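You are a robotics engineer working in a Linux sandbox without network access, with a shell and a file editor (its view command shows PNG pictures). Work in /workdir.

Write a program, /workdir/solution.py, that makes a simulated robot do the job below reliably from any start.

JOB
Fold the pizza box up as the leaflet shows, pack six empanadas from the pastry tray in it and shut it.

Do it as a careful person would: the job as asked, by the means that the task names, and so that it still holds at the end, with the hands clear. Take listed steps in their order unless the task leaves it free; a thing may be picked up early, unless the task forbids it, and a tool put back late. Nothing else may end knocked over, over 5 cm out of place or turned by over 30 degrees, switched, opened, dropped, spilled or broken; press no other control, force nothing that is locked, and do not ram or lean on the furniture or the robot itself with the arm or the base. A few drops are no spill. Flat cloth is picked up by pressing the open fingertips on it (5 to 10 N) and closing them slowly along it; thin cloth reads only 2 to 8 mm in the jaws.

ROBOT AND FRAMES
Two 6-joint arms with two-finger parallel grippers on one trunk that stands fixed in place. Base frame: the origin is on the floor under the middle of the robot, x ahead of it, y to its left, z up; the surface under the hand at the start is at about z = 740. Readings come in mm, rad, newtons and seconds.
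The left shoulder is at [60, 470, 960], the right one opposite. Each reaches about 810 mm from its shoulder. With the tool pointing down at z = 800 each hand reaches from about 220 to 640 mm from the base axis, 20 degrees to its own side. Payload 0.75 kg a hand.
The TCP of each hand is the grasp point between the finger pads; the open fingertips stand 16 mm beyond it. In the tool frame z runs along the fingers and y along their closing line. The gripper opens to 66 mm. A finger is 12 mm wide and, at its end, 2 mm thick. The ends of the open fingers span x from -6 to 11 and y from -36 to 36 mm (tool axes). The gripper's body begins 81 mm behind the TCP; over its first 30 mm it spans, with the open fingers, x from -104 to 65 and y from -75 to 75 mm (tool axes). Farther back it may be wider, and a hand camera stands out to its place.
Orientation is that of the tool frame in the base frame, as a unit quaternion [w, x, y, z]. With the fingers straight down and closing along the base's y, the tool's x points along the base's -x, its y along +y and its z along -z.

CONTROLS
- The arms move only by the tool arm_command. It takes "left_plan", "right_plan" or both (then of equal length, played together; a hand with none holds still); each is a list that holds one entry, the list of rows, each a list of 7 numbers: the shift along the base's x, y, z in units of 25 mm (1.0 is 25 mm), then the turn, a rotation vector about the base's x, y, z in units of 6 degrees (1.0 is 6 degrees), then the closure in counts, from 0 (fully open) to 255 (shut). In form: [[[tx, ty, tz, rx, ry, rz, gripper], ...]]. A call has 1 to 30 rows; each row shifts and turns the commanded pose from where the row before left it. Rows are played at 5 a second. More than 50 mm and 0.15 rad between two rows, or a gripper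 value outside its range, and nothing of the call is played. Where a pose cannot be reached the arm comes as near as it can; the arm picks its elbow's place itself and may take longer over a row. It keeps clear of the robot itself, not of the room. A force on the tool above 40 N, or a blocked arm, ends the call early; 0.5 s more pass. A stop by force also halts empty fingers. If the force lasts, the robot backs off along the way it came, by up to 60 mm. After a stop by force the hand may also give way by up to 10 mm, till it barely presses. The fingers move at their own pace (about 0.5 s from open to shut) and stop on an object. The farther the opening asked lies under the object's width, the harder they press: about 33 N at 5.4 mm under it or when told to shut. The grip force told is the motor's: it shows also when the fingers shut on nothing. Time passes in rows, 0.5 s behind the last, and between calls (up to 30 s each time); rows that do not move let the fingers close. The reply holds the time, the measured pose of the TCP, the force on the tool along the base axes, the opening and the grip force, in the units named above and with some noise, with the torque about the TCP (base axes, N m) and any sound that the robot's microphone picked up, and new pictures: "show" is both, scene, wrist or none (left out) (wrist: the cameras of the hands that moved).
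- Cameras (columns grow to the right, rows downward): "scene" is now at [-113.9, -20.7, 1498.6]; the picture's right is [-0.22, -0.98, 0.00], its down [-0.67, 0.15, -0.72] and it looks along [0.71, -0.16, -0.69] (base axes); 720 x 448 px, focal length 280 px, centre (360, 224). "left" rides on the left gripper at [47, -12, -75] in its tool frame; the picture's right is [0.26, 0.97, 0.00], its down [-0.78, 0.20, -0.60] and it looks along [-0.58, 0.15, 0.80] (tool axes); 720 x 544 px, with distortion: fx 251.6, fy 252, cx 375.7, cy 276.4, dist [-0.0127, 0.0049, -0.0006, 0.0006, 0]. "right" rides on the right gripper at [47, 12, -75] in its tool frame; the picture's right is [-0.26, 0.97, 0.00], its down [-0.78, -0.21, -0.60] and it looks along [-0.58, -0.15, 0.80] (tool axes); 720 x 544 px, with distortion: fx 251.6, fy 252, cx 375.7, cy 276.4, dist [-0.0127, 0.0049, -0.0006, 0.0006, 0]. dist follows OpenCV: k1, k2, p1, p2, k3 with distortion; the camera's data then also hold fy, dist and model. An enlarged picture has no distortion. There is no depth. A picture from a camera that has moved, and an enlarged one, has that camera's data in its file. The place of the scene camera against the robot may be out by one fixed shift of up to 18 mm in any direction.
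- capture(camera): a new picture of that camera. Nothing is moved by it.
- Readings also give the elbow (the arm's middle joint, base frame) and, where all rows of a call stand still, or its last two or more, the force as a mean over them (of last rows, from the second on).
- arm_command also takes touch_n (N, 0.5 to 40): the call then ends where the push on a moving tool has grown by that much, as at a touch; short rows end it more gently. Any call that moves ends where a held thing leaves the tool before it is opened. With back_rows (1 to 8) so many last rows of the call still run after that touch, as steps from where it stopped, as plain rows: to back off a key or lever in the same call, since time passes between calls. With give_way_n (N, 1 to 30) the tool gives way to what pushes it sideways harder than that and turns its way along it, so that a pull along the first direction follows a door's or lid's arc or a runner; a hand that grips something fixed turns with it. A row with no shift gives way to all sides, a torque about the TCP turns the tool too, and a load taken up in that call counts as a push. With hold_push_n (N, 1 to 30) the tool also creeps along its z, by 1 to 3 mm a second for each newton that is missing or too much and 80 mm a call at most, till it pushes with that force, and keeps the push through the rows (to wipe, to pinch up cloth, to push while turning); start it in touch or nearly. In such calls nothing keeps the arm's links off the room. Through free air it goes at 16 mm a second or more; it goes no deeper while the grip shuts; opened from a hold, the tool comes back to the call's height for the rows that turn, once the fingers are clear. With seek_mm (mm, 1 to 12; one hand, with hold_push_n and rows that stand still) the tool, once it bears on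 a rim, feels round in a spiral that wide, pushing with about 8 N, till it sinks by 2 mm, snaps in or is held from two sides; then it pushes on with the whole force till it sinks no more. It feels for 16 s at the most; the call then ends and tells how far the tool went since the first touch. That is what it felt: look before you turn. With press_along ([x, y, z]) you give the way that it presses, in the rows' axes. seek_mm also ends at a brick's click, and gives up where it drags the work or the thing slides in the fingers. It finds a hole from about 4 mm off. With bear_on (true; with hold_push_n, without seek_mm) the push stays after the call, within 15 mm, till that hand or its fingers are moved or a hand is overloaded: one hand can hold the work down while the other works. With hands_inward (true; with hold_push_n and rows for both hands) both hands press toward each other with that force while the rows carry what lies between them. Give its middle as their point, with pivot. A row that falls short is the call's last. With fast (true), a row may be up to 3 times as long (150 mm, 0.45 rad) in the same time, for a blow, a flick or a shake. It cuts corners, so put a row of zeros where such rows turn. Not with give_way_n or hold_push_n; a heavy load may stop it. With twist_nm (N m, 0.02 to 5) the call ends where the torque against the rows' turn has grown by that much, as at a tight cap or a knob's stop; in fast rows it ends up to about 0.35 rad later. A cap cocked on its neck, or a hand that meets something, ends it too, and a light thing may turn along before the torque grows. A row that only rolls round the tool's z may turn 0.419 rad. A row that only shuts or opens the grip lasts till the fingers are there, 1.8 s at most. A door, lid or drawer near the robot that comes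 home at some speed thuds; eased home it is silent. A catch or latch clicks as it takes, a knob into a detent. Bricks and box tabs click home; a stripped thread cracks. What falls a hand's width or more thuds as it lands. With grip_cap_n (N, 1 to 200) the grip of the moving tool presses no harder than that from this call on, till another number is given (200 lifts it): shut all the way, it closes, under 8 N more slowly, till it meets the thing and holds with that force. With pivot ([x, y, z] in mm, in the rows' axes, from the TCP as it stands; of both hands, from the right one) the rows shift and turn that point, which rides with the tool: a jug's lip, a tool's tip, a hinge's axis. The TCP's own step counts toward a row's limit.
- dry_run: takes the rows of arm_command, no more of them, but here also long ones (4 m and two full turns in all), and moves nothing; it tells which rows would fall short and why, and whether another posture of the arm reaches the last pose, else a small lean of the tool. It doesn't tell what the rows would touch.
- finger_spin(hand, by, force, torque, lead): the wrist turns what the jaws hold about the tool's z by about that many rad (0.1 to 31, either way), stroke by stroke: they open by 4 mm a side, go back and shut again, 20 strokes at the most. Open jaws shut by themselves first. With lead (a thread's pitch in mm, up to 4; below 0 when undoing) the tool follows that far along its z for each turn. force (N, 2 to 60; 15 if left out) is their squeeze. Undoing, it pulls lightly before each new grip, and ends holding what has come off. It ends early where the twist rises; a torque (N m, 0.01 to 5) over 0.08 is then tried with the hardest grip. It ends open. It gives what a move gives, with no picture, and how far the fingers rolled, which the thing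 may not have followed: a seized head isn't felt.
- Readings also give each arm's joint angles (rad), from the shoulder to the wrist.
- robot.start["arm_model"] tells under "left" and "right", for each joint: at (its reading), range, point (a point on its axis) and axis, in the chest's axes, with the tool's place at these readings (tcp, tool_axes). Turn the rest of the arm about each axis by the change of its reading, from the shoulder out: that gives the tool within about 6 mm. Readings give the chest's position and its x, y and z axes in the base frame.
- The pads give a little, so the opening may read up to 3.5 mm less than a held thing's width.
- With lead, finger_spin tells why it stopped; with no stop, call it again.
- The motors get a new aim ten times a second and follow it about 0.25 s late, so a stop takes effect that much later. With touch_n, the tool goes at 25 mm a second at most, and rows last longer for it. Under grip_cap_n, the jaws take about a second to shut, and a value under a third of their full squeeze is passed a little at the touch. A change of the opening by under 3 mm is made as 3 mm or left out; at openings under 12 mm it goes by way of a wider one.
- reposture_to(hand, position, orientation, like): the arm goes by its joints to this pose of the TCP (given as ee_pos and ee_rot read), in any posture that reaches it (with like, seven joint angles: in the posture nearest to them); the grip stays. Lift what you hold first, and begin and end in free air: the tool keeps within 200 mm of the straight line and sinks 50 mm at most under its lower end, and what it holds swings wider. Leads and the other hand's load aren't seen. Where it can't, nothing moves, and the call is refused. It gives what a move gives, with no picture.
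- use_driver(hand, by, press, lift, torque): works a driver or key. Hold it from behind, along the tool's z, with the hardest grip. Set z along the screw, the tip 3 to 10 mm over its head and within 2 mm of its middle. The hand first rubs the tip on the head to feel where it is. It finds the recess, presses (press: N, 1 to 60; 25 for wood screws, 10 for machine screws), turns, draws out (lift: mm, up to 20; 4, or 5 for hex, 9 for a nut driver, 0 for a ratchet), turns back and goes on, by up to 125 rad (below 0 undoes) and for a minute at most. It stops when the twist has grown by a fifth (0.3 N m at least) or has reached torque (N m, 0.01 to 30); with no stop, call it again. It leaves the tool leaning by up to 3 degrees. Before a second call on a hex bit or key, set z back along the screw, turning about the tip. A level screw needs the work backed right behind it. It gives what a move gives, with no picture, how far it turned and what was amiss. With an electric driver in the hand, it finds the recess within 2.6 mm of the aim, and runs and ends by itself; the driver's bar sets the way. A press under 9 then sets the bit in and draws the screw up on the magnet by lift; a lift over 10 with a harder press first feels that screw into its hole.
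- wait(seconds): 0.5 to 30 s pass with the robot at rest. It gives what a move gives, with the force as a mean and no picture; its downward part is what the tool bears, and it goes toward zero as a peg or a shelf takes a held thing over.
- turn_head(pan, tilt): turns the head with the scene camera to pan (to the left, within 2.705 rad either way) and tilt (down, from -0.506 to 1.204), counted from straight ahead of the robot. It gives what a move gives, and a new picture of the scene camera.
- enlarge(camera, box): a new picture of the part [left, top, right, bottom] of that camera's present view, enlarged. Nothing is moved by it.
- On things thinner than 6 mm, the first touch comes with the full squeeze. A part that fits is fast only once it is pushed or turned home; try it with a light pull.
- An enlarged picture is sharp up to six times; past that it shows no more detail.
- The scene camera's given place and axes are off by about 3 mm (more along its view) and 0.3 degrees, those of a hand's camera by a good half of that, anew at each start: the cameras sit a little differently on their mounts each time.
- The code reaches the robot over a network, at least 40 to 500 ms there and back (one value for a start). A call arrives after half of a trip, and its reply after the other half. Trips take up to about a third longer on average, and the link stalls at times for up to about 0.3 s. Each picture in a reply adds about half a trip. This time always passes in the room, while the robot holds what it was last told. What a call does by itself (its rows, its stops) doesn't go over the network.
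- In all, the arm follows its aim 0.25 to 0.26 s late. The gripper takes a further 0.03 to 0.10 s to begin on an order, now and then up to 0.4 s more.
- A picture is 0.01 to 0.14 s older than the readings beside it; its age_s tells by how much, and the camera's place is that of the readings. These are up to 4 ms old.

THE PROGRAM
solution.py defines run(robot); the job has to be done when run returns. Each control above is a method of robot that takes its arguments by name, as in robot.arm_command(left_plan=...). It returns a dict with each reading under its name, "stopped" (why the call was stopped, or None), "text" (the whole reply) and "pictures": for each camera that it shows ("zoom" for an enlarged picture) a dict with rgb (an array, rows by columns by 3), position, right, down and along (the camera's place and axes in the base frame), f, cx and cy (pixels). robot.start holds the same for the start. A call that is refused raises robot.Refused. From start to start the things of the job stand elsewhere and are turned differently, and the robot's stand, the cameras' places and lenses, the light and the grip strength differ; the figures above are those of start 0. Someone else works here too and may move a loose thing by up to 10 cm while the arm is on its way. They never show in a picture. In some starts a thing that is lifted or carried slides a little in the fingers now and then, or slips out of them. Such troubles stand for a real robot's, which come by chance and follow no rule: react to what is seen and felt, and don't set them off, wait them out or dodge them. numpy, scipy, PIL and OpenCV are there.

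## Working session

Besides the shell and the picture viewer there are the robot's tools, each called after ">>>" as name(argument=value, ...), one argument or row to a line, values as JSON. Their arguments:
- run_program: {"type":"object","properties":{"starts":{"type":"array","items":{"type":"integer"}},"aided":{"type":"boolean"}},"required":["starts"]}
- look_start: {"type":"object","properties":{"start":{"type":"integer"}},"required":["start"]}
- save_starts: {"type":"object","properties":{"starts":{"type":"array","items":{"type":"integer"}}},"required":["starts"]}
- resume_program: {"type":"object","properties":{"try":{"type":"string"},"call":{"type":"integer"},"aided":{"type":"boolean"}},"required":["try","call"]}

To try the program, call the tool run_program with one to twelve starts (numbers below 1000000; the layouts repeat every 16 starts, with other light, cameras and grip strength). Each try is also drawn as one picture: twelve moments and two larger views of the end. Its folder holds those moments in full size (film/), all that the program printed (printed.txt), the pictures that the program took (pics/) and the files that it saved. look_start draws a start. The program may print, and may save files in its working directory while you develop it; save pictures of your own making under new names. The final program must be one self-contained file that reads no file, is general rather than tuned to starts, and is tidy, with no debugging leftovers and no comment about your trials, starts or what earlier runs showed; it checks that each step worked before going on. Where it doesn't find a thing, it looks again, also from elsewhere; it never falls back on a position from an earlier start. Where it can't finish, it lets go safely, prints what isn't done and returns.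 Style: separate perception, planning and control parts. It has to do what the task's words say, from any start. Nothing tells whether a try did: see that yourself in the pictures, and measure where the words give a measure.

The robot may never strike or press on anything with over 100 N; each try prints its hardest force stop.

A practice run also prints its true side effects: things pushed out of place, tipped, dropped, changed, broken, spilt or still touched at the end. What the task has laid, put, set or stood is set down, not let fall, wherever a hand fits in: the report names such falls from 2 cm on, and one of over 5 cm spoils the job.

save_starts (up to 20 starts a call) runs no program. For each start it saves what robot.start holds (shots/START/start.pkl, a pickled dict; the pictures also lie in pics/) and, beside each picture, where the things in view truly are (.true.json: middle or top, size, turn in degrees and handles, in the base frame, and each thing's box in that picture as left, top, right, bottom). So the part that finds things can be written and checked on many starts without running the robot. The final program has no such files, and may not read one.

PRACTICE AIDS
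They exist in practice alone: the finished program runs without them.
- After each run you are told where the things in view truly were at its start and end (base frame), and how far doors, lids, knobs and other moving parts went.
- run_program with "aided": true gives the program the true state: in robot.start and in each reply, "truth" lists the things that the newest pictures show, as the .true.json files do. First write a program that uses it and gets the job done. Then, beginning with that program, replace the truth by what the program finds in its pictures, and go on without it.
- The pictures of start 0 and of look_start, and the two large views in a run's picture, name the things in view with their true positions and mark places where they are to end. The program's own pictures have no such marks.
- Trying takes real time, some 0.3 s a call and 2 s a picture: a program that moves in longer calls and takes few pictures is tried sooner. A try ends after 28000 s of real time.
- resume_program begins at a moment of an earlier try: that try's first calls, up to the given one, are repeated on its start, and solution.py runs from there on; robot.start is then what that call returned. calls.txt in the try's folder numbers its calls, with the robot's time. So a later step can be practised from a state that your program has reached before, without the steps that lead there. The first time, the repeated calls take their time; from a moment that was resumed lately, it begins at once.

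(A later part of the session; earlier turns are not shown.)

```bash
cd /workdir && cat src/70_job.py
```

```text
# =============================================================================
# Job
# =============================================================================

EARS = ("near front ear", "near back ear", "far back ear", "far front ear")
LOCKED = dict.fromkeys(("far side", "near side", "far front ear", "near front ear",
                        "front wall", "wall top", "inner wall"), 90.0)


def about(angle, reach, step=3.0):
    return angle + np.arange(-reach, reach + 0.1, step)


class Job:
    """The steps of the work. Each looks, acts, and looks again to see whether it is done."""

    def __init__(self, robot):
        self.link = Link(robot)
        self.left, self.right = Arm(self.link, "left"), Arm(self.link, "right")
        self.camera = SceneCamera(self.link)
        self.box = self.tray = self.room = None

    def steps(self):
        return [("finding the box, the tray and the leaflet", self.survey),
                ("folding the side walls up", self.fold_sides),
                ("turning the ears in", self.fold_ears),
                ("folding the front wall up and over", self.fold_front),
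                ("locking the tabs", self.lock_tabs),
                ("folding the wings and the flap", self.fold_lid),
                ("raising the back wall", self.raise_back),
                ("packing six empanadas", self.pack),
                ("shutting the lid", self.shut)]

    # ---- looking ------------------------------------------------------------

    def look(self, arm=None, *folds):
        """Brings the box model up to date; the hand's camera, if used, also corrects its arm."""
        for attempt in range(3):
            if attempt:
                self.park()
                arm = None
            scene = self.camera.enlarge(np.vstack(self.box.outlines()), 45 + 60 * attempt)
            shot = arm and arm.shoot()
            wrist = arm and arm.model.camera(shot)
            box, seen = track(self.box, scene, wrist, folds)
            if agreement(box, scene) > 0.45:
                if arm and agreement(box, seen) > 0.5 and norm(seen.position - wrist.position) < 8:
                    arm.learn([(shot, seen)])
                moved, self.box = drift(self.box, box), box
                return moved
        raise Failure("the box cannot be made out")

    def calibrate(self, arm):
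        """Learns what an arm's readings are out by from its camera's views of the box."""
        shots = []
        for _ in range(2):
            for pose in viewpoints(arm.hand, self.box):
                if arm.model.solve(pose) is not None:
                    arm.travel(pose, hold=2)
                    shot = arm.shoot()
                    self.look()
                    shots.append((shot, self.box))
            for doubt in (6, 3, 1.5):
                views = [(shot, box, align(box, arm.model.camera(shot), doubt)) for shot, box in shots]
                arm.model.samples = []
                arm.learn([(shot, seen) for shot, box, seen in views if agreement(box, seen) > 0.6])
            if len(arm.model.samples) >= 5:
                return
        raise Failure(f"the {arm.hand} hand's camera does not make out the box")

    def look_at_tray(self):
        for attempt in range(3):
            if attempt:
                self.park()
            tray = find_tray(self.camera.enlarge(TRAY_SIDE, 100 * attempt))
            if tray is not None:
                self.tray = tray
                return
        raise Failure("the tray with the empanadas cannot be made out")

    def survey(self):
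        self.park()
        for pan, tilt in ((-0.2, 0.85), (-0.45, 0.95), (0.05, 0.75)):
            view = self.camera.turn(pan, tilt)
            self.box = self.camera.calibrate(slide(Box(420.0, -300.0, 0.0), view, 300, 180))
            if agreement(self.box, self.camera.show(self.box)) > 0.6:
                break
            self.camera.error[:] = 0
        else:
            raise Failure("the flat box cannot be made out")
        self.calibrate(self.right)
        shift = np.r_[-self.right.model.base[:2], 0]
        self.right.model.shift(shift)
        self.camera.error[:3] += shift
        self.park()
        self.look()
        self.room = find_room(self.camera.enlarge(FAR_SIDE_OF_TABLE, 0), self.box)
        self.look_at_tray()

    # ---- moving about -------------------------------------------------------

    def park(self, *arms):
        for arm in arms or (self.left, self.right):
            if norm(arm.goal.point - PARKED[arm.hand].point) > 40:
                arm.rise(130)
                arm.travel(PARKED[arm.hand])

    def let_go(self):
        for arm in (self.right, self.left):
            with suppress(Failure, self.link.robot.Refused):
                if arm.goal.point[2] < TABLE + 130:
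                    arm.attempt(shifted(arm.goal, 0, min(OPEN, arm.gap + 14)), hold=3)
                    arm.rise(130)

    def insist(self, attempt, tries, trouble):
        """Repeats an attempt till it tells that its aim is reached; backs off where it is blocked."""
        for count in range(tries):
            try:
                if attempt(count):
                    return
            except Blocked:
                self.let_go()
                self.look()
        raise Failure(trouble)

    def placed(self, stand):
        """The box as it would be if it stood square at its place for some of the work."""
        return self.box.changed(dict(zip(PLACE, (*stands(self.room, self.tray)[stand], 0.0))))

    def place(self, stand, tolerance=11):
        """Drags the box there with the fingertips."""
        arm = self.right

        def drag(count):
            if drift(self.box, self.placed(stand)) < tolerance + max(0, 3 * (count - 3)):
                return True
            arm.travel(drag_pose(self.box, 80))
            if self.look() < 10:
                box, goal = self.box, self.placed(stand)
                goal = goal.changed({"yaw": box["yaw"] - np.clip(box["yaw"], -25, 25)})
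                arm.move(drag_pose(box, 11))
                arm.push(drag_pose(box, -1), drag_pose(box, 0, 11), step=5, hold=0)
                arm.push(drag_pose(goal, 0, 11), drag_pose(goal, 0), drag_pose(goal, 80),
                         step=12, turn=3)
                self.box = goal
                self.look()
            return False

        self.insist(drag, 10, "the box cannot be dragged into place")

    # ---- folding ------------------------------------------------------------

    def land(self, stroke):
        """Sets the inner fingertip on the card, feeling for its level and mending any miss."""
        arm, hinge = self.right, stroke.hinge
        arm.travel(stroke.above(HOVER))
        arm.move(stroke.above(14))
        for _ in range(3):
            arm.push(stroke.above(4), stroke.above(-3), step=4)
            x, z = hinge.local(arm.fingertip(hinge.finger))
            stroke.level = z if z > stroke.level - 2.5 else z - 1
            if abs(x - stroke.inset) < 2:
                return
            arm.nudge(0.8 * (stroke.inset - x) * hinge.axes[:, 0])
            arm.push(stroke.above(14), hold=0)

    def stroke(self, crease, aim, squeeze):
        """Makes one stroke, gripping lightly till the outer fingertip is off the table."""
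        arm, stroke = self.right, Stroke(self.box, crease, aim)
        self.land(stroke)
        going = (arm.attempt(stroke.above(0, push=stroke.PUSH), stroke.grip(), hold=4, grip_cap_n=8)
                 and arm.attempt(stroke.fold()[0][0]))
        x, _ = stroke.hinge.local(arm.fingertip(crease.finger))
        stroke.inset = min(stroke.inset, x + 1.5)
        poses, end, roll = stroke.fold()
        if going and arm.attempt(poses[0], *poses, grip_cap_n=squeeze if stroke.angle < 30 else 12):
            self.link.wait(crease.hold if end >= aim - 1 else 1.5)
            arm.attempt(*stroke.release(end, roll), hold=0)
        arm.move(stroke.hover(), hold=2, grip_cap_n=200)
        return end >= aim - 1

    def fold(self, crease, stand):
        """Strokes a panel up till it rests at its goal."""
        aim, complete, squeezes = crease.aim, False, itertools.cycle((17, 20, 15))

        def attempt(_):
            nonlocal aim, complete
            self.right.travel(Stroke(self.box, crease, aim).hover(), hold=2)
            self.look(self.right, {crease.panel: np.arange(-3, 126, 3.0)})
            angle = self.box[crease.panel]
            if angle >= crease.goal:
                return True
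            if drift(self.box, self.placed(stand)) > 32:
                self.place(stand)
                return False
            if complete and angle > crease.goal - 10:
                aim = min(aim + 6, 168)
            complete = self.stroke(crease, aim, next(squeezes))
            return False

        self.place(stand)
        self.insist(attempt, 18, f"the {crease.panel} does not stay folded")

    def fold_sides(self):
        self.fold(FAR_SIDE, "far side")
        self.fold(NEAR_SIDE, "near side")

    def turn_ear(self, ear, count):
        arm, side = self.right, PANELS[ear].parent
        self.place("far ears" if "far" in ear else "near side", 16)
        arm.travel(ear_pose(self.box, ear, self.box[ear], HOVER, 26), hold=2)
        self.look(arm, {side: about(self.box[side], 12)}, {ear: about(self.box[ear], 24)})
        box, angle, aim = self.box, self.box[ear], min(152 + 4 * count, 164)
        if angle >= 72:
            return True
        arm.move(ear_pose(box, ear, angle, 60, 26))
        arm.move(ear_pose(box, ear, angle, 22, 26))
        arm.push(ear_pose(box, ear, angle, 22, 0), hold=3, grip_cap_n=15)
        arm.push(*(ear_pose(box, ear, a, 22, 0, 4) for a in np.linspace(angle, aim, 16)), turn=8)
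        self.link.wait(5)
        arm.push(*(ear_pose(box, ear, a, 22, 0) for a in np.linspace(aim, 0.6 * aim, 6)),
                 ear_pose(box, ear, 0.6 * aim, 22, 22), turn=8, grip_cap_n=200)
        arm.move(ear_pose(box, ear, 0.6 * aim, HOVER, 22), hold=2)
        self.look(arm, {ear: np.arange(-30, 121, 3.0)}, {side: about(box[side], 12)})
        return self.box[ear] >= 72

    def fold_ears(self):
        for ear in EARS:
            self.insist(partial(self.turn_ear, ear), 4, f"the {ear} does not stay in")

    def raise_front(self):
        """The right hand holds the base down while the left rolls the front wall up and over."""
        left, right = self.left, self.right
        right.travel(right_hinge(self.box).pose(150, 80, 10, 0))
        wall, top = self.box["front wall"], self.box["wall top"]
        left.travel(left_hinge(self.box).pose(-110, 130, -25, OPEN, outer=True))
        left.move(strip_pose(self.box, wall, top, 0, reach=80, clear=8), hold=2)
        if self.look(left) > 12:
            raise Blocked("the box has moved")
        box = self.box
        holder = right_hinge(box)
        right.move(holder.pose(150, 16, 10, 0))
        right.push(holder.pose(150, 3, 10, 0), holder.pose(150, 3, 10, 0, (0, -16)), step=5)
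        for reach, clear in ((80, 8), (50, 5), (33, 4)):
            left.move(strip_pose(box, wall, top, 0, reach=reach, clear=clear))
        for angles, push in (((0, top + 6), 0), ((6, 50), 2), ((15, 60), 5), ((28, 62), 5),
                             ((42, 62), 5), ((58, 62), 5), ((72, 62), 5)):
            if angles[0] > wall - 5:
                left.move(strip_pose(box, *angles, 0, push), step=8)
        for way in ((84, 62, 0, 5, 32), (92, 64, 0, 6, 34), (92, 78, 0, 7, 36), (91, 90, 0, 8, 37),
                    (91, 92, 15, 13, 37)):
            left.push(strip_pose(box, *way), step=8)
        right.push(holder.pose(150, 3, 10, 0), holder.pose(150, 90, 10, 0), hold=0)

    def push_inner_wall(self):
        """The right hand takes over from the left, and squeezes the inner wall to the front wall."""
        left, right = self.left, self.right
        hinge = right_hinge(self.box)
        right.move(hinge.pose(41, 85, 0, 56))
        right.move(hinge.pose(41, 56, 0, 56))
        right.push(*(hinge.pose(x, z, 0, gap, (0, -push)) for x, z, gap, push in (
            (41, 42, 56, 4), (40, 36, 54, 10), (38, 30, 50, 12), (35, 24, 45, 10), (33, 22, 36, 7))),
            step=6)
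        left.move(shifted(left.goal, [0, 0, 60]), shifted(left.goal, [0, 120, 110]))
        for x, z, gap, push in ((30, 15, 32, 9), (26, 11, 28, 11), (23, 9, 25, 11)):
            right.push(hinge.pose(x, z, 0, gap, (0, -push), gap - 3), step=6, hold=2)
        right.push(hinge.pose(22, 9, 0, 23, (0, -10), 0), hold=4)
        for roll in (-8, -16, -8, 0) * 3:
            gap = right.gap
            right.push(hinge.pose(gap * cos(roll) - 1.5, 8 - gap * sin(roll), roll, gap, (0, -6), 0),
                       hold=4)
            if roll == 0 and right.gap < 16:
                break
        right.push(shifted(right.goal, 0, 30), hold=2)
        right.rise(95)

    def fold_front(self):
        def attempt(_):
            self.place("front wall")
            self.raise_front()
            self.push_inner_wall()
            self.box = self.box.changed(LOCKED)
            self.look(None, {"front wall": np.arange(30, 100, 3.0)})
            return self.box["front wall"] > 80

        self.look_at_tray()
        self.fold(WALL_TOP, "wall top")
        self.place("front wall")
        self.park(self.right)
        self.calibrate(self.left)
        self.link.clicks = 0
        self.insist(attempt, 3, "the front wall does not stay up")
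        self.park(self.left)

    def lock_tabs(self):
        """Pinches the inner wall upright over its slots and presses it down till both tabs click."""
        arm = self.right

        def attempt(count):
            along = (0, 60, -60)[count % 3]
            arm.travel(front_hinge(self.box, along).pose(20, HOVER, 0, 30), hold=2)
            self.look(arm)
            hinge = front_hinge(self.box, along)
            for height in (HOVER, 18, 6):
                arm.move(hinge.pose(20, height, 0, 30))
            arm.push(hinge.pose(11, 6, 0, 12, (0, -2), 0), hold=6)
            arm.push(shifted(arm.goal, 0, 30), hold=2)
            arm.rise(HOVER + TIP)
            self.look(arm)
            hinge = front_hinge(self.box, along)
            arm.move(hinge.pose(4, 70, 0, 0), hold=2)
            arm.move(hinge.pose(4, 60, 0, 0))
            for push in (8, 16, 23, 30):
                if self.link.clicks < 2:
                    arm.push(hinge.pose(4, 53, 0, 0, (0, -push)), hold=4)
            arm.push(hinge.pose(4, 53, 0, 0), hinge.pose(4, 90, 0, 0))
            return self.link.clicks >= 2

        self.insist(attempt, 5, "the tabs do not click home")
        self.box = self.box.changed(LOCKED)
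        self.look()

    def fold_lid(self):
        for crease in (FAR_WING, NEAR_WING, LID_FLAP):
            self.fold(crease, "lid")

    def raise_back(self):
        """The left hand holds the box while the right lifts the lid by a wing to crease the back."""
        left, right = self.left, self.right

        def attempt(count):
            self.place("packing")
            right.travel(wing_pose(self.box, 0, 26, 80))
            left.travel(side_wall_pose(self.box, 36, 90), hold=2)
            if self.look(left) > 12:
                return False
            box, start, top = self.box, max(0.0, self.box["back wall"]), 72 + 6 * count
            for back in (45, 0, 0):
                left.move(side_wall_pose(box, 36, back))
            left.push(side_wall_pose(box, 0), hold=5, grip_cap_n=25)
            left.push(side_wall_pose(box, 0, push=10))
            right.move(wing_pose(box, start, 26, 80), wing_pose(box, start, 26, 35))
            right.move(wing_pose(box, start, 26))
            right.push(wing_pose(box, start, 0), hold=5, grip_cap_n=8)
            right.push(*(wing_pose(box, angle, 0) for angle in np.linspace(start, top, 14)), step=12)
            self.link.wait(8)
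            right.push(*(wing_pose(box, angle, 0) for angle in np.linspace(top, 26, 8)))
            right.push(wing_pose(box, 26, 26), hold=2, grip_cap_n=200)
            right.move(wing_pose(box, 26, 26, 70))
            left.push(side_wall_pose(box, 0), side_wall_pose(box, 30), hold=3, grip_cap_n=200)
            left.move(side_wall_pose(box, 30, 70))
            self.park(left)
            right.travel(WAITING)
            self.box = box.changed({"back wall": 18.0})
            self.look(None, {"back wall": np.arange(-2, 50, 1.0)}, {"lid": about(0, 3, 1)})
            return self.box["back wall"] + self.box["lid"] >= 12

        self.look_at_tray()
        self.insist(attempt, 4, "the back wall does not stay raised")

    # ---- packing ------------------------------------------------------------

    def carry(self, arm, empanada, target, height):
        """Takes an empanada to a place, after a closer look at it. Tells whether it got there."""
        _, pick, place = plan_carry(arm, empanada, target, height, self.room)
        arm.travel(shifted(pick, 70 * UP), hold=2)
        found = [e for e in find_empanadas(arm.view(), empanada.centre, 120)
                 if norm(e.centre - empanada.centre) < 35]
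        plan = found and plan_carry(arm, found[0]._replace(floor=empanada.floor), target, height,
                                    self.room)
        if not plan:
            return False
        _, pick, place = plan
        arm.travel(shifted(pick, 70 * UP))
        for lift in (38, 8, 0):
            arm.move(shifted(pick, lift * UP))
        if not self.grip(arm, pick) or not arm.attempt(*carry_path(self.box, pick, place)):
            arm.push(shifted(arm.goal, 0, 56), hold=2, grip_cap_n=200)
            arm.rise(95)
            return False
        arm.note_bias()
        for lift in (25, 8):
            arm.move(shifted(place, lift * UP, 0))
        arm.push(shifted(place, 0.5 * UP, 0))
        arm.push(shifted(place, 0.5 * UP, 56), hold=2, grip_cap_n=200)
        arm.move(shifted(place, 85 * UP, 56))
        return True

    def grip(self, arm, pick):
        """Shuts the fingers too gently to dent pastry. Tells whether they hold an empanada."""
        arm.push(shifted(pick, 0, 0), hold=8, grip_cap_n=4)
        lift = 0
        for _ in range(6):
            gap = arm.gap
            arm.push(shifted(pick, lift * UP, 0))
            if abs(arm.gap - gap) < 0.5:
                if arm.gap < 51 or lift > 3:
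                    break
                lift += 2
        return 25 < arm.gap < 54

    def pack_one(self, _):
        left, right = self.left, self.right
        self.park(left)
        right.travel(WAITING)
        self.look()
        box, view = self.box, self.camera.enlarge(np.vstack([TRAY_SIDE, self.box.outlines()[0]]), 0)
        free = [slot for slot in SLOTS
                if warm_share(view, box.at(*slot, 22), box.axes, (25, 10)) < 0.4]
        if not free:
            return True
        tray = find_tray(view)
        self.tray = self.tray if tray is None else tray
        loose = self.find_loose(view)
        target = Empanada(box.at(*free[0], 0)[:2], box["yaw"], TABLE + CARD)
        for empanada in loose:
            if plan_carry(right, empanada, target, 60, self.room):
                self.carry(right, empanada, target, 60)
                return False
        for empanada, spot in itertools.product(loose, free_spots(self.tray, loose)[::3]):
            if plan_carry(left, empanada, spot, 42, self.room) and \
                    plan_carry(right, spot, target, 60, self.room):
                self.carry(left, empanada, spot, 42)
                return False
        raise Failure("no empanada is in reach")

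    def find_loose(self, view):
        """The empanadas outside the box, nearest the right arm first."""
        middle = self.tray.mean(axis=0)
        for attempt in range(2):
            if attempt:
                self.left.travel(Pose(np.r_[np.maximum(middle, [300, 0]), TABLE + 190],
                                      rz(-90) @ DOWN, OPEN), hold=2)
                view = self.left.view()
                self.park(self.left)
            found = [e for e in find_empanadas(view, middle, 350)
                     if (abs(self.box.local(np.r_[e.centre, TABLE])[:2]) > [SIDE_X, WALL_Y]).any()]
            on_tray = [e for e in found if cv2.pointPolygonTest(self.tray, tuple(e.centre), True) > -25]
            beside = [e._replace(floor=TABLE) for e in found if e.centre[1] < self.tray[:, 1].max()]
            if on_tray or beside:
                return sorted(on_tray or beside, key=lambda e: norm(e.centre - shoulder("right")[:2]))
        raise Failure("no more empanadas can be found")

    def pack(self):
        self.insist(self.pack_one, 26, "not all six empanadas are in the box")

    # ---- shutting -----------------------------------------------------------

    def bring_lid_over(self):
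        """The right hand's tip gets behind the lid and swings it over till it is ajar."""
        arm, box = self.right, self.box
        wall, lid = box["back wall"], box["lid"]
        if wall + lid < 45:
            end = on_lid(wall, lid, LID)
            arm.travel(behind_pose(box, end + [-60, 108]))
            arm.move(behind_pose(box, end + [-42, 8]))
            arm.move(behind_pose(box, [end[0] + 15, max(end[1] - 47, 12)]))
            corners = [(wall - 10, lid), (30, 8), (60, 12), (90, 12), (90, 40), (90, AJAR)]
        else:
            arm.travel(shifted(lid_pose(box, wall, lid, 188, clear=40), 50 * UP))
            arm.move(lid_pose(box, wall, lid, 188, clear=40), lid_pose(box, wall, lid, 188, clear=8))
            corners = [(wall, lid), (90, min(lid, AJAR)), (90, AJAR)]
        angles = np.vstack([np.linspace(a, b, 5)[1:] for a, b in zip(corners, corners[1:])])
        arm.push(*(lid_pose(box, *pair, 188) for pair in angles), step=15)
        arm.move(*(lid_pose(box, 90, AJAR, reach) for reach in (160, 130, 110)), step=10)
        self.box = box.changed({"back wall": 90.0, "lid": float(AJAR)})

    def tuck_and_press(self):
        """The left hand guides the flap inside the front wall while the right presses the lid home."""
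        left, right = self.left, self.right
        left.travel(tuck_pose(self.box, self.box["flap"], -20, 45), hold=2)
        self.look(left, {"lid": about(AJAR, 8, 1)}, {"flap": about(self.box["flap"], 21)})
        box, flap = self.box, self.box["flap"]
        for clear in (25, 8, 2):
            left.move(tuck_pose(box, flap, clear=clear))
        for angle in (70, 80, 90, 100, 106):
            if angle > flap:
                left.push(tuck_pose(box, angle, push=min(5, (angle - 50) / 6)), step=4)
        for lid, push in ((72, 3), (76, 5), (80, 6), (83, 6)):
            right.push(lid_pose(box, 90, lid, 110, push), step=4)
        left.move(shifted(left.goal, box.axes @ [0, 12, 4]), shifted(left.goal, box.axes @ [0, 70, 70]))
        right.push(lid_pose(box, 90, 90, 110, 5), lid_pose(box, 90, 90, 110, 9), step=5, hold=3)
        right.push(lid_pose(box, 90, 90, 110), lid_pose(box, 90, 80, 110), lid_pose(box, 90, 40, 110))

    def look_at_lid(self):
        self.park()
        self.link.wait(5)
        self.box = self.box.changed({"back wall": 90.0, "lid": 90.0})
        self.look(None, {"back wall": np.arange(14, 95, 4.0), "lid": np.arange(-4, 97, 2.0)})
        return self.box["back wall"] > 83 and self.box["back wall"] + self.box["lid"] > 175

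    def shut(self):
        def attempt(_):
            with suppress(Blocked):
                self.bring_lid_over()
                self.tuck_and_press()
            self.let_go()
            return self.look_at_lid()

        self.insist(attempt, 4, "the lid does not stay shut")


def run(robot):
    job = Job(robot)
    steps = job.steps()
    for index, (_, step) in enumerate(steps):
        try:
            step()
        except (Failure, robot.Refused) as trouble:
            job.let_go()
            print(f"Stopped, as {trouble}. Not done:", "; ".join(name for name, _ in steps[index:]))
            return
    print("The box is folded, holds six empanadas and is shut.")
```

```bash
cd /workdir && cat src/30_view.py src/40_things.py src/45_eyes.py
```

```text
# =============================================================================
# Perception
# =============================================================================

PLATE_SHADOW = 240.0    # the robot's own plate hides the table nearer than this from its head
STEP = 0.16             # least fall in tone across the card's edge
WARM = -0.24            # chroma under which a pixel is wood or pastry, not card, tray or robot
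ROBOT_CHROMA = ((0.15, 0.25, 0.33, 0.5, 0.55), (-0.36, -0.13, -0.02, 0.03, 1))  # least, by brightness


class View:
    """A picture with its camera. Its tone is high on white card, low on wood and cut edges."""

    def __init__(self, picture, fixed=False):
        self.fixed = fixed
        self.position = np.array(picture["position"], float)
        self.axes = np.array([picture[name] for name in ("right", "down", "along")], float).T
        self.focal = np.array([picture["f"], picture.get("fy", picture["f"])], float)
        self.centre = np.array([picture["cx"], picture["cy"]], float)
        self.dist = np.array(picture.get("dist", np.zeros(5)), float)
        rgb = cv2.GaussianBlur(picture["rgb"].astype(np.float32), (0, 0), 0.6)
        red, blue = np.log(rgb[..., 0] + 8), np.log(rgb[..., 2] + 8)
        self.chroma = blue - red
        self.tone = blue - 0.6 * red
        self.bright = rgb.max(axis=2) / np.percentile(rgb.max(axis=2), 92)
        square = np.ones((7, 7), np.uint8)
        white = np.median(self.chroma[(self.bright > 0.8) & (self.chroma > WARM)].tolist() or [0])
        grey = cv2.blur(self.chroma, (5, 5)) - white > np.interp(self.bright, *ROBOT_CHROMA)
        robot = cv2.morphologyEx(grey.astype(np.uint8), cv2.MORPH_OPEN, square)
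        self.hidden = cv2.dilate(robot, square)

    def moved(self, error):
        """The same picture, from a camera shifted by error[:3] and turned by error[3:]."""
        view = copy.copy(self)
        view.position = self.position + error[:3]
        view.axes = rotation(np.radians(error[3:])) @ self.axes
        return view

    def project(self, points):
        local = (points - self.position) @ self.axes
        x, y = np.moveaxis(local[..., :2] / np.maximum(local[..., 2:], 1e-3), -1, 0)
        k1, k2, p1, p2, _ = self.dist
        r2 = np.minimum(x * x + y * y, 5.0)
        gain = 1 + k1 * r2 + k2 * r2 * r2
        return self.centre + self.focal * np.stack(
            [x * gain + 2 * p1 * x * y + p2 * (r2 + 2 * x * x),
             y * gain + 2 * p2 * x * y + p1 * (r2 + 2 * y * y)], axis=-1)

    def onto(self, points, z):
        """Where the lines of sight through these points meet the level z."""
        rays = points - self.position
        return self.position + rays * (z - self.position[2]) / np.minimum(rays[..., 2:], -1e-3)

    def shows(self, points):
        """Which points lie in the picture, clear of the robot's dark parts."""
        clear = self.sample(self.hidden, self.project(points), 1, 0) == 0
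        clear &= (points - self.position) @ self.axes[:, 2] > 30
        return clear & (self.onto(points, TABLE)[..., 0] > PLATE_SHADOW) if self.fixed else clear

    def sample(self, image, pixels, outside=0.0, order=1):
        return map_coordinates(image, [pixels[..., 1], pixels[..., 0]], order=order, cval=outside)


def outward(mapping, points, along, out):
    """Outward normals of edges in a plane image of them, and how that image scales across them."""
    spot = mapping(points)
    tangent = mapping(points + 0.5 * along) - spot
    normal = np.c_[tangent[:, 1], -tangent[:, 0]] / (norm(tangent, axis=1)[:, None] + 1e-9)
    scale = 2 * np.sum((mapping(points + 0.5 * out) - spot) * normal, axis=1)
    return normal * np.sign(scale)[:, None], abs(scale) + 1e-9


def table_grid(centre, half, pitch, z):
    """Level grid of points; rows run along y and columns along x."""
    steps = pitch * np.arange(-int(half / pitch), int(half / pitch) + 1)
    x, y = np.meshgrid(centre[0] + steps, centre[1] + steps)
    return np.stack([x, y, np.full(x.shape, z)], axis=-1)


class Edges:
    """The points at which a view should show white card ending: against the table, or at
    either rim of one of its brown cut edges."""

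    def __init__(self, box, view, clear=2.5):
        frames = box.frames()
        parts = []
        for i, (p, (turn, shift)) in enumerate(zip(PANELS.values(), frames)):
            rays = (view.position - shift) @ turn - np.c_[p.points, np.full(len(p.cut), CARD / 2)]
            size, facing = norm(rays, axis=1), np.sign(rays[:, 2:])
            width = CARD * np.sum(rays[:, :2] * p.normals, axis=1) / size ** 2 * view.focal[0]
            band, face = p.cut & (width > 1.2), abs(rays[:, 2]) / size > 0.15
            out, across = p.normals @ turn[:, :2].T, facing * turn[:, 2]
            near, far = (np.c_[p.points, CARD / 2 * (1 + side * facing)] for side in (1, -1))
            for flat, way, chosen, behind in (
                    (near, out, face & ~band, -1), (near, -across, face & band, 0),
                    (near, -across, band & ~face, 1), (far, across, band, 1)):
                parts.append(np.c_[np.tile([i, behind], (len(flat), 1)), flat, way,
                                   np.cross(out, turn[:, 2])][chosen])
        parts = np.vstack(parts)
        self.view, self.panel, behind = view, parts[:, 0].astype(int), parts[:, 1]
        self.flat, out, along = np.hsplit(parts[:, 2:], 3)
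        points = self.points(box)
        normal, scale = outward(view.project, points, along, out)
        beside = points - out * (behind * np.minimum(clear / scale, 25))[:, None]
        backed = np.isfinite(self.cover(beside, frames, view, 0.0))
        keep = (self.cover(points, frames, view, 1.0) > 0.985) & (backed * behind >= 0)
        keep &= (backed | (behind <= 0)) & ((points - view.position) @ view.axes[:, 2] > 30)
        self.unmasked = tuple(part[keep & (behind <= 0)] for part in (points, along, out))
        keep &= view.shows(points)
        self.panel, self.flat = self.panel[keep], self.flat[keep]
        self.pixels, self.normal = view.project(points[keep]), normal[keep]

    def cover(self, points, frames, view, margin):
        """Share of the way from the camera to each point at which another panel is met."""
        nearest = np.full(len(points), np.inf)
        for i, (p, (turn, shift)) in enumerate(zip(PANELS.values(), frames)):
            eye, rays = (view.position - shift) @ turn, (points - view.position) @ turn
            share = (CARD / 2 - eye[2]) / np.where(rays[:, 2] == 0, 1e-9, rays[:, 2])
            spot = eye[:2] + share[:, None] * rays[:, :2]
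            met = (spot @ p.bounds.T < p.limits + margin).all(axis=1) & (share > 0)
            nearest = np.where(met & (self.panel != i), np.minimum(nearest, share), nearest)
        return nearest

    def points(self, box):
        turns, shifts = (np.array(part)[self.panel] for part in zip(*box.frames()))
        return np.einsum("nij,nj->ni", turns, self.flat) + shifts

    def search(self, reach):
        """Offset and strength of the best fall in tone within reach, along each normal."""
        offsets = np.arange(-reach - 1.5, reach + 1.6, 0.5)
        line = self.pixels[:, None] + offsets[:, None] * self.normal[:, None]
        tone = self.view.sample(self.view.tone, line)
        fall = tone[:, :-4] - tone[:, 4:]
        fall[self.view.sample(self.view.hidden, line, 1, 0)[:, 2:-2] > 0] = 0
        offsets = offsets[2:-2]
        best = 1 + np.argmax((fall * (1 - 0.4 * (offsets / (reach + 1)) ** 2))[:, 1:-1], axis=1)
        before, peak, after = (fall[np.arange(len(best)), best + k] for k in (-1, 0, 1))
        fine = 0.25 * (before - after) / np.minimum(before - 2 * peak + after, -1e-6)
        return offsets[best] + np.clip(fine, -0.5, 0.5), peak * (peak >= np.maximum(before, after))

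    def support(self, reach=1.5):
        """For each point, from 0 to 1, how well the picture shows an edge there."""
        return np.clip(self.search(reach)[1] / STEP - 0.5, 0, 1)


def fit(box, views, names, slack, reaches=(12, 6, 3, 2)):
    """Fits the named values of the box, and the views' cameras, to the edges in the pictures.

    slack holds, for each view, None or how far its camera may be out (mm, degrees).
    """
    loose = [i for i, s in enumerate(slack) if s]
    spread = np.hstack([[30.0] * len(names), *(np.repeat(slack[i], 3) for i in loose)])
    start = np.array([box[name] for name in names])

    def unpack(x):
        errors = dict(zip(loose, x[len(names):].reshape(-1, 6)))
        return (box.changed(dict(zip(names, start + x[:len(names)]))),
                [view.moved(errors[i]) if i in errors else view for i, view in enumerate(views)])

    x = np.zeros(len(spread))
    for reach in reaches:
        trial, cameras = unpack(x)
        edges = [Edges(trial, view, max(2.5, reach / 2)) for view in cameras]
        found = [e.search(reach) for e in edges]

        def misfit(x):
            trial, cameras = unpack(x)
            return np.concatenate([
                (np.sum((view.project(e.points(trial)) - e.pixels) * e.normal, axis=1) - offset)
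                [strength > STEP] for view, e, (offset, strength) in zip(cameras, edges, found)])

        error = misfit(x)
        slope = np.stack([(misfit(x + 0.01 * unit) - error) / 0.01 for unit in np.eye(len(x))], 1)
        step = np.zeros(len(x))
        for width in np.geomspace(reach, max(0.5, reach / 5), 5):
            weight = 0.2 / (1 + ((error + slope @ step) / width) ** 2) / max(0.5, reach / 5) ** 2
            step = -np.linalg.solve(slope.T @ (weight[:, None] * slope) + np.diag(spread ** -2),
                                    slope.T @ (weight * error) + x / spread ** 2)
        x = x + step
    return unpack(x)


def slide(box, view, radius, turn, pitch=4.0):
    """The box, slid and turned over the table to where its outline best meets the view's edges."""
    level, size = TABLE + CARD, 480.0
    grid = table_grid(box.origin, size + radius, pitch, level)
    tone = view.sample(view.tone, view.project(grid))
    valid = cv2.erode(view.shows(grid).astype(np.uint8), np.ones((3, 3), np.uint8))
    fall = -np.dstack(np.gradient(tone)[::-1]) * valid[..., None]
    fall = cv2.GaussianBlur(fall / (norm(fall, axis=2, keepdims=True) + STEP), (0, 0), 1.2)
    cells = int(size / pitch)
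    best = (-np.inf, box)
    for change in np.arange(-turn, turn + 0.1, 2.0):
        trial = box.changed({"yaw": wrap(box["yaw"] + change)})
        points, along, out = Edges(trial, view).unmasked
        normal, _ = outward(lambda p: view.onto(p, level)[:, :2], points, along, out)
        cell = np.round((view.onto(points, level) - box.origin)[:, :2] / pitch).astype(int)
        inside = (abs(cell) <= cells).all(axis=1)
        stencil = np.zeros((2 * cells + 1, 2 * cells + 1, 2), np.float32)
        np.add.at(stencil, tuple((cell[inside] + cells).T[::-1]), normal[inside])
        match = cv2.matchTemplate(fall.astype(np.float32), stencil, cv2.TM_CCORR)
        row, column = np.unravel_index(np.argmax(match), match.shape)
        if match[row, column] > best[0]:
            x, y, _ = grid[row + cells, column + cells]
            best = (match[row, column], trial.changed({"x": x, "y": y}))
    return best[1]


def evidence(box, views, reach=2.5):
    """Edge points that the views bear out, less a share of those that they should and do not."""
    return sum(np.sum(Edges(box, view).support(reach) - 0.35) for view in views)


def likeliest(box, views, choices):
    """The box with that one of the choices of values which the views bear out best."""
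    return max((box.changed(values) for values in choices), key=lambda b: evidence(b, views))


def agreement(box, view):
    """Share of the box's edges in sight that the view shows; 0 where too few are in sight."""
    support = Edges(box, view).support()
    return support.mean() if len(support) >= 25 else 0.0


Empanada = namedtuple("Empanada", "centre yaw floor", defaults=(TABLE + 4,))


def patches(mask, grid, trim):
    """Outlines (x, y) of the patches of a mask over a table grid, less parts thinner than trim."""
    pitch = grid[0, 1, 0] - grid[0, 0, 0]
    disc = cv2.getStructuringElement(cv2.MORPH_ELLIPSE, (int(trim / pitch) | 1,) * 2)
    mask = cv2.morphologyEx(mask.astype(np.uint8), cv2.MORPH_OPEN, disc)
    outlines, links = cv2.findContours(mask, cv2.RETR_CCOMP, cv2.CHAIN_APPROX_NONE)
    return [(grid[0, 0, :2] + pitch * outline[:, 0]).astype(np.float32)
            for i, outline in enumerate(outlines) if links[0, i, 3] < 0]


def find_empanadas(view, centre, half):
    """Empanadas in a square of the table, whether they lie on the tray, on card or on wood."""
    grid = table_grid(centre, half, 1.5, TABLE + 14)
    pixels = view.project(grid)
    chroma = view.sample(view.chroma, pixels)
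    lit = view.sample(view.bright, pixels) > 0.25
    found = []
    for limit in (WARM, -0.45, -0.6, -0.7, -0.8):
        mask = binary_fill_holes((chroma < limit) & lit) if limit < WARM else (chroma < limit) & lit
        for outline in patches(mask, grid, 13):
            hull = cv2.convexHull(outline)
            m = cv2.moments(hull)
            if not 1700 < m["m00"] < 6000 or cv2.contourArea(outline) < 0.8 * m["m00"]:
                continue
            yaw = np.degrees(np.arctan2(2 * m["mu11"], m["mu20"] - m["mu02"])) / 2
            axes = rz(yaw)[:2, :2]
            low, high = (outline @ axes).min(axis=0), (outline @ axes).max(axis=0)
            length, width = high - low
            middle = axes @ (low + high) / 2
            deep = np.percentile(view.sample(view.chroma, view.project(
                np.c_[0.75 * outline + 0.25 * middle, np.full(len(outline), TABLE + 14)])), 25)
            if (72 < length < 118 and 26 < width < min(68, length / 1.4) and deep < -0.62
                    and all(norm(middle - other.centre) > 30 for other in found)):
                found.append(Empanada(middle, float(yaw)))
    return found


def find_tray(view):
    """Outline (x, y) of the dark, oblong patch with the most empanadas on it, or None."""
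    grid = table_grid((480, 100), 450, 3.0, TABLE + 8)
    pixels = view.project(grid)
    dark = (view.sample(view.bright, pixels, 1) < 0.55) & (view.sample(view.chroma, pixels) > WARM)
    dark &= grid[..., 0] > PLATE_SHADOW
    empanadas = find_empanadas(view, (480, 100), 450)
    best = (0, None)
    for outline in patches(dark, grid, 4):
        corners = cv2.boxPoints(cv2.minAreaRect(outline))
        count = sum(cv2.pointPolygonTest(corners, tuple(e.centre), False) > 0 for e in empanadas)
        if 30000 < cv2.contourArea(corners) < 85000 and count > best[0]:
            best = (count, corners)
    return best[1]


def find_room(view, box):
    """How far from the robot the table is free of white things such as the leaflet's stand."""
    grid = table_grid((700, -280), 330, 3.0, TABLE)
    pixels = view.project(grid)
    white = (view.sample(view.bright, pixels) > 0.6) & (view.sample(view.chroma, pixels) > WARM)
    white = white.astype(np.uint8)
    for outline in box.outlines():
        cells = np.round((view.onto(outline, TABLE) - grid[0, 0])[:, :2] / 3.0).astype(np.int32)
        cv2.polylines(cv2.fillPoly(white, [cells], 0), [cells], True, 0, 5)
    return min([outline[:, 0].min() for outline in patches(white, grid, 15)
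                if cv2.contourArea(outline) > 2500], default=np.inf)


def warm_share(view, centre, axes, half):
    """Share of a small level oblong in which the view shows pastry against card."""
    spots = np.array(list(itertools.product(*(np.linspace(-h, h, 7) for h in half), [0])))
    return np.mean(view.sample(view.chroma, view.project(centre + spots @ axes.T)) < WARM)


PLACE = ["x", "y", "yaw"]
TRAY_SIDE = np.array([[x, y, TABLE] for x in (230, 680) for y in (-170, 400)])
FAR_SIDE_OF_TABLE = np.array([[x, y, TABLE] for x in (450, 900) for y in (-620, 60)])


class SceneCamera:
    """The head's camera, with what has been found out about where it really is."""

    def __init__(self, link):
        self.link, self.error, self.whole = link, np.zeros(6), None

    def turn(self, pan, tilt):
        self.whole = View(self.link.call("turn_head", pan=pan, tilt=tilt)["pictures"]["scene"], True)
        return self.whole.moved(self.error)

    def enlarge(self, points, margin):
        """A new, enlarged picture of these points with a margin of table around them."""
        around = np.vstack([points + [x, y, 0] for x in (-margin, margin) for y in (-margin, margin)])
        pixels = self.whole.moved(self.error).project(around)
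        size = np.array(self.whole.tone.shape[::-1])
        extent = size * np.clip((np.ptp(pixels, axis=0) / size).max(), 1 / 6, 1)
        corner = np.clip((pixels.min(axis=0) + pixels.max(axis=0) - extent) / 2, 0, size - extent)
        box = np.r_[corner, corner + extent].astype(int).tolist()
        picture = self.link.call("enlarge", camera="scene", box=box)["pictures"]["zoom"]
        return View(picture, True).moved(self.error)

    def show(self, box):
        return self.enlarge(np.vstack(box.outlines()), 45)

    def calibrate(self, box):
        """Takes the camera's height and tilt from the known size of the blank."""
        view = self.show(box)
        box, (seen,) = fit(box, [view], PLACE, [(10, 0.3)], (10, 5, 3, 2, 2))
        self.error += np.r_[seen.position - view.position,
                            np.degrees(rotvec(seen.axes @ view.axes.T))]
        return box


def align(box, view, doubt):
    """A hand's view, with its camera put where the box's edges show it to be."""
    if doubt > 1.5:
        seen = slide(box, view, 48, 8, pitch=3.0)
        turn = np.array([0, 0, box["yaw"] - seen["yaw"]])
        place = box.origin + rz(turn[2]) @ (view.position - seen.origin)
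        view = view.moved(np.r_[place - view.position, turn])
    reaches = (24, 16, 8, 4) if doubt > 1.5 else (12, 6, 3)
    return fit(box, [view], [], [(2.5 * doubt, 0.6 * doubt)], reaches)[1][0]


def track(box, scene, wrist, folds):
    """The box as the views show it now, and the hand's view (if any) with its camera put right.

    folds is a list of dicts; each gives the angles to be tried together for one or two creases.
    """
    box = fit(slide(box, scene, 120, 30), [scene], PLACE, [None], (8, 4, 2))[0]
    views = [scene] + ([align(box, wrist, 1)] if wrist else [])
    for angles in folds:
        box = likeliest(box, views, [dict(zip(angles, values))
                                     for values in itertools.product(*angles.values())])
    if wrist and folds:
        views[1] = align(box, wrist, 1)
    names = PLACE + list({name: 0 for angles in folds for name in angles})
    box, views = fit(box, views, names, [None, (2.0, 0.5)][:len(views)], (4, 2, 2))
    return box, views[1] if wrist else None
```

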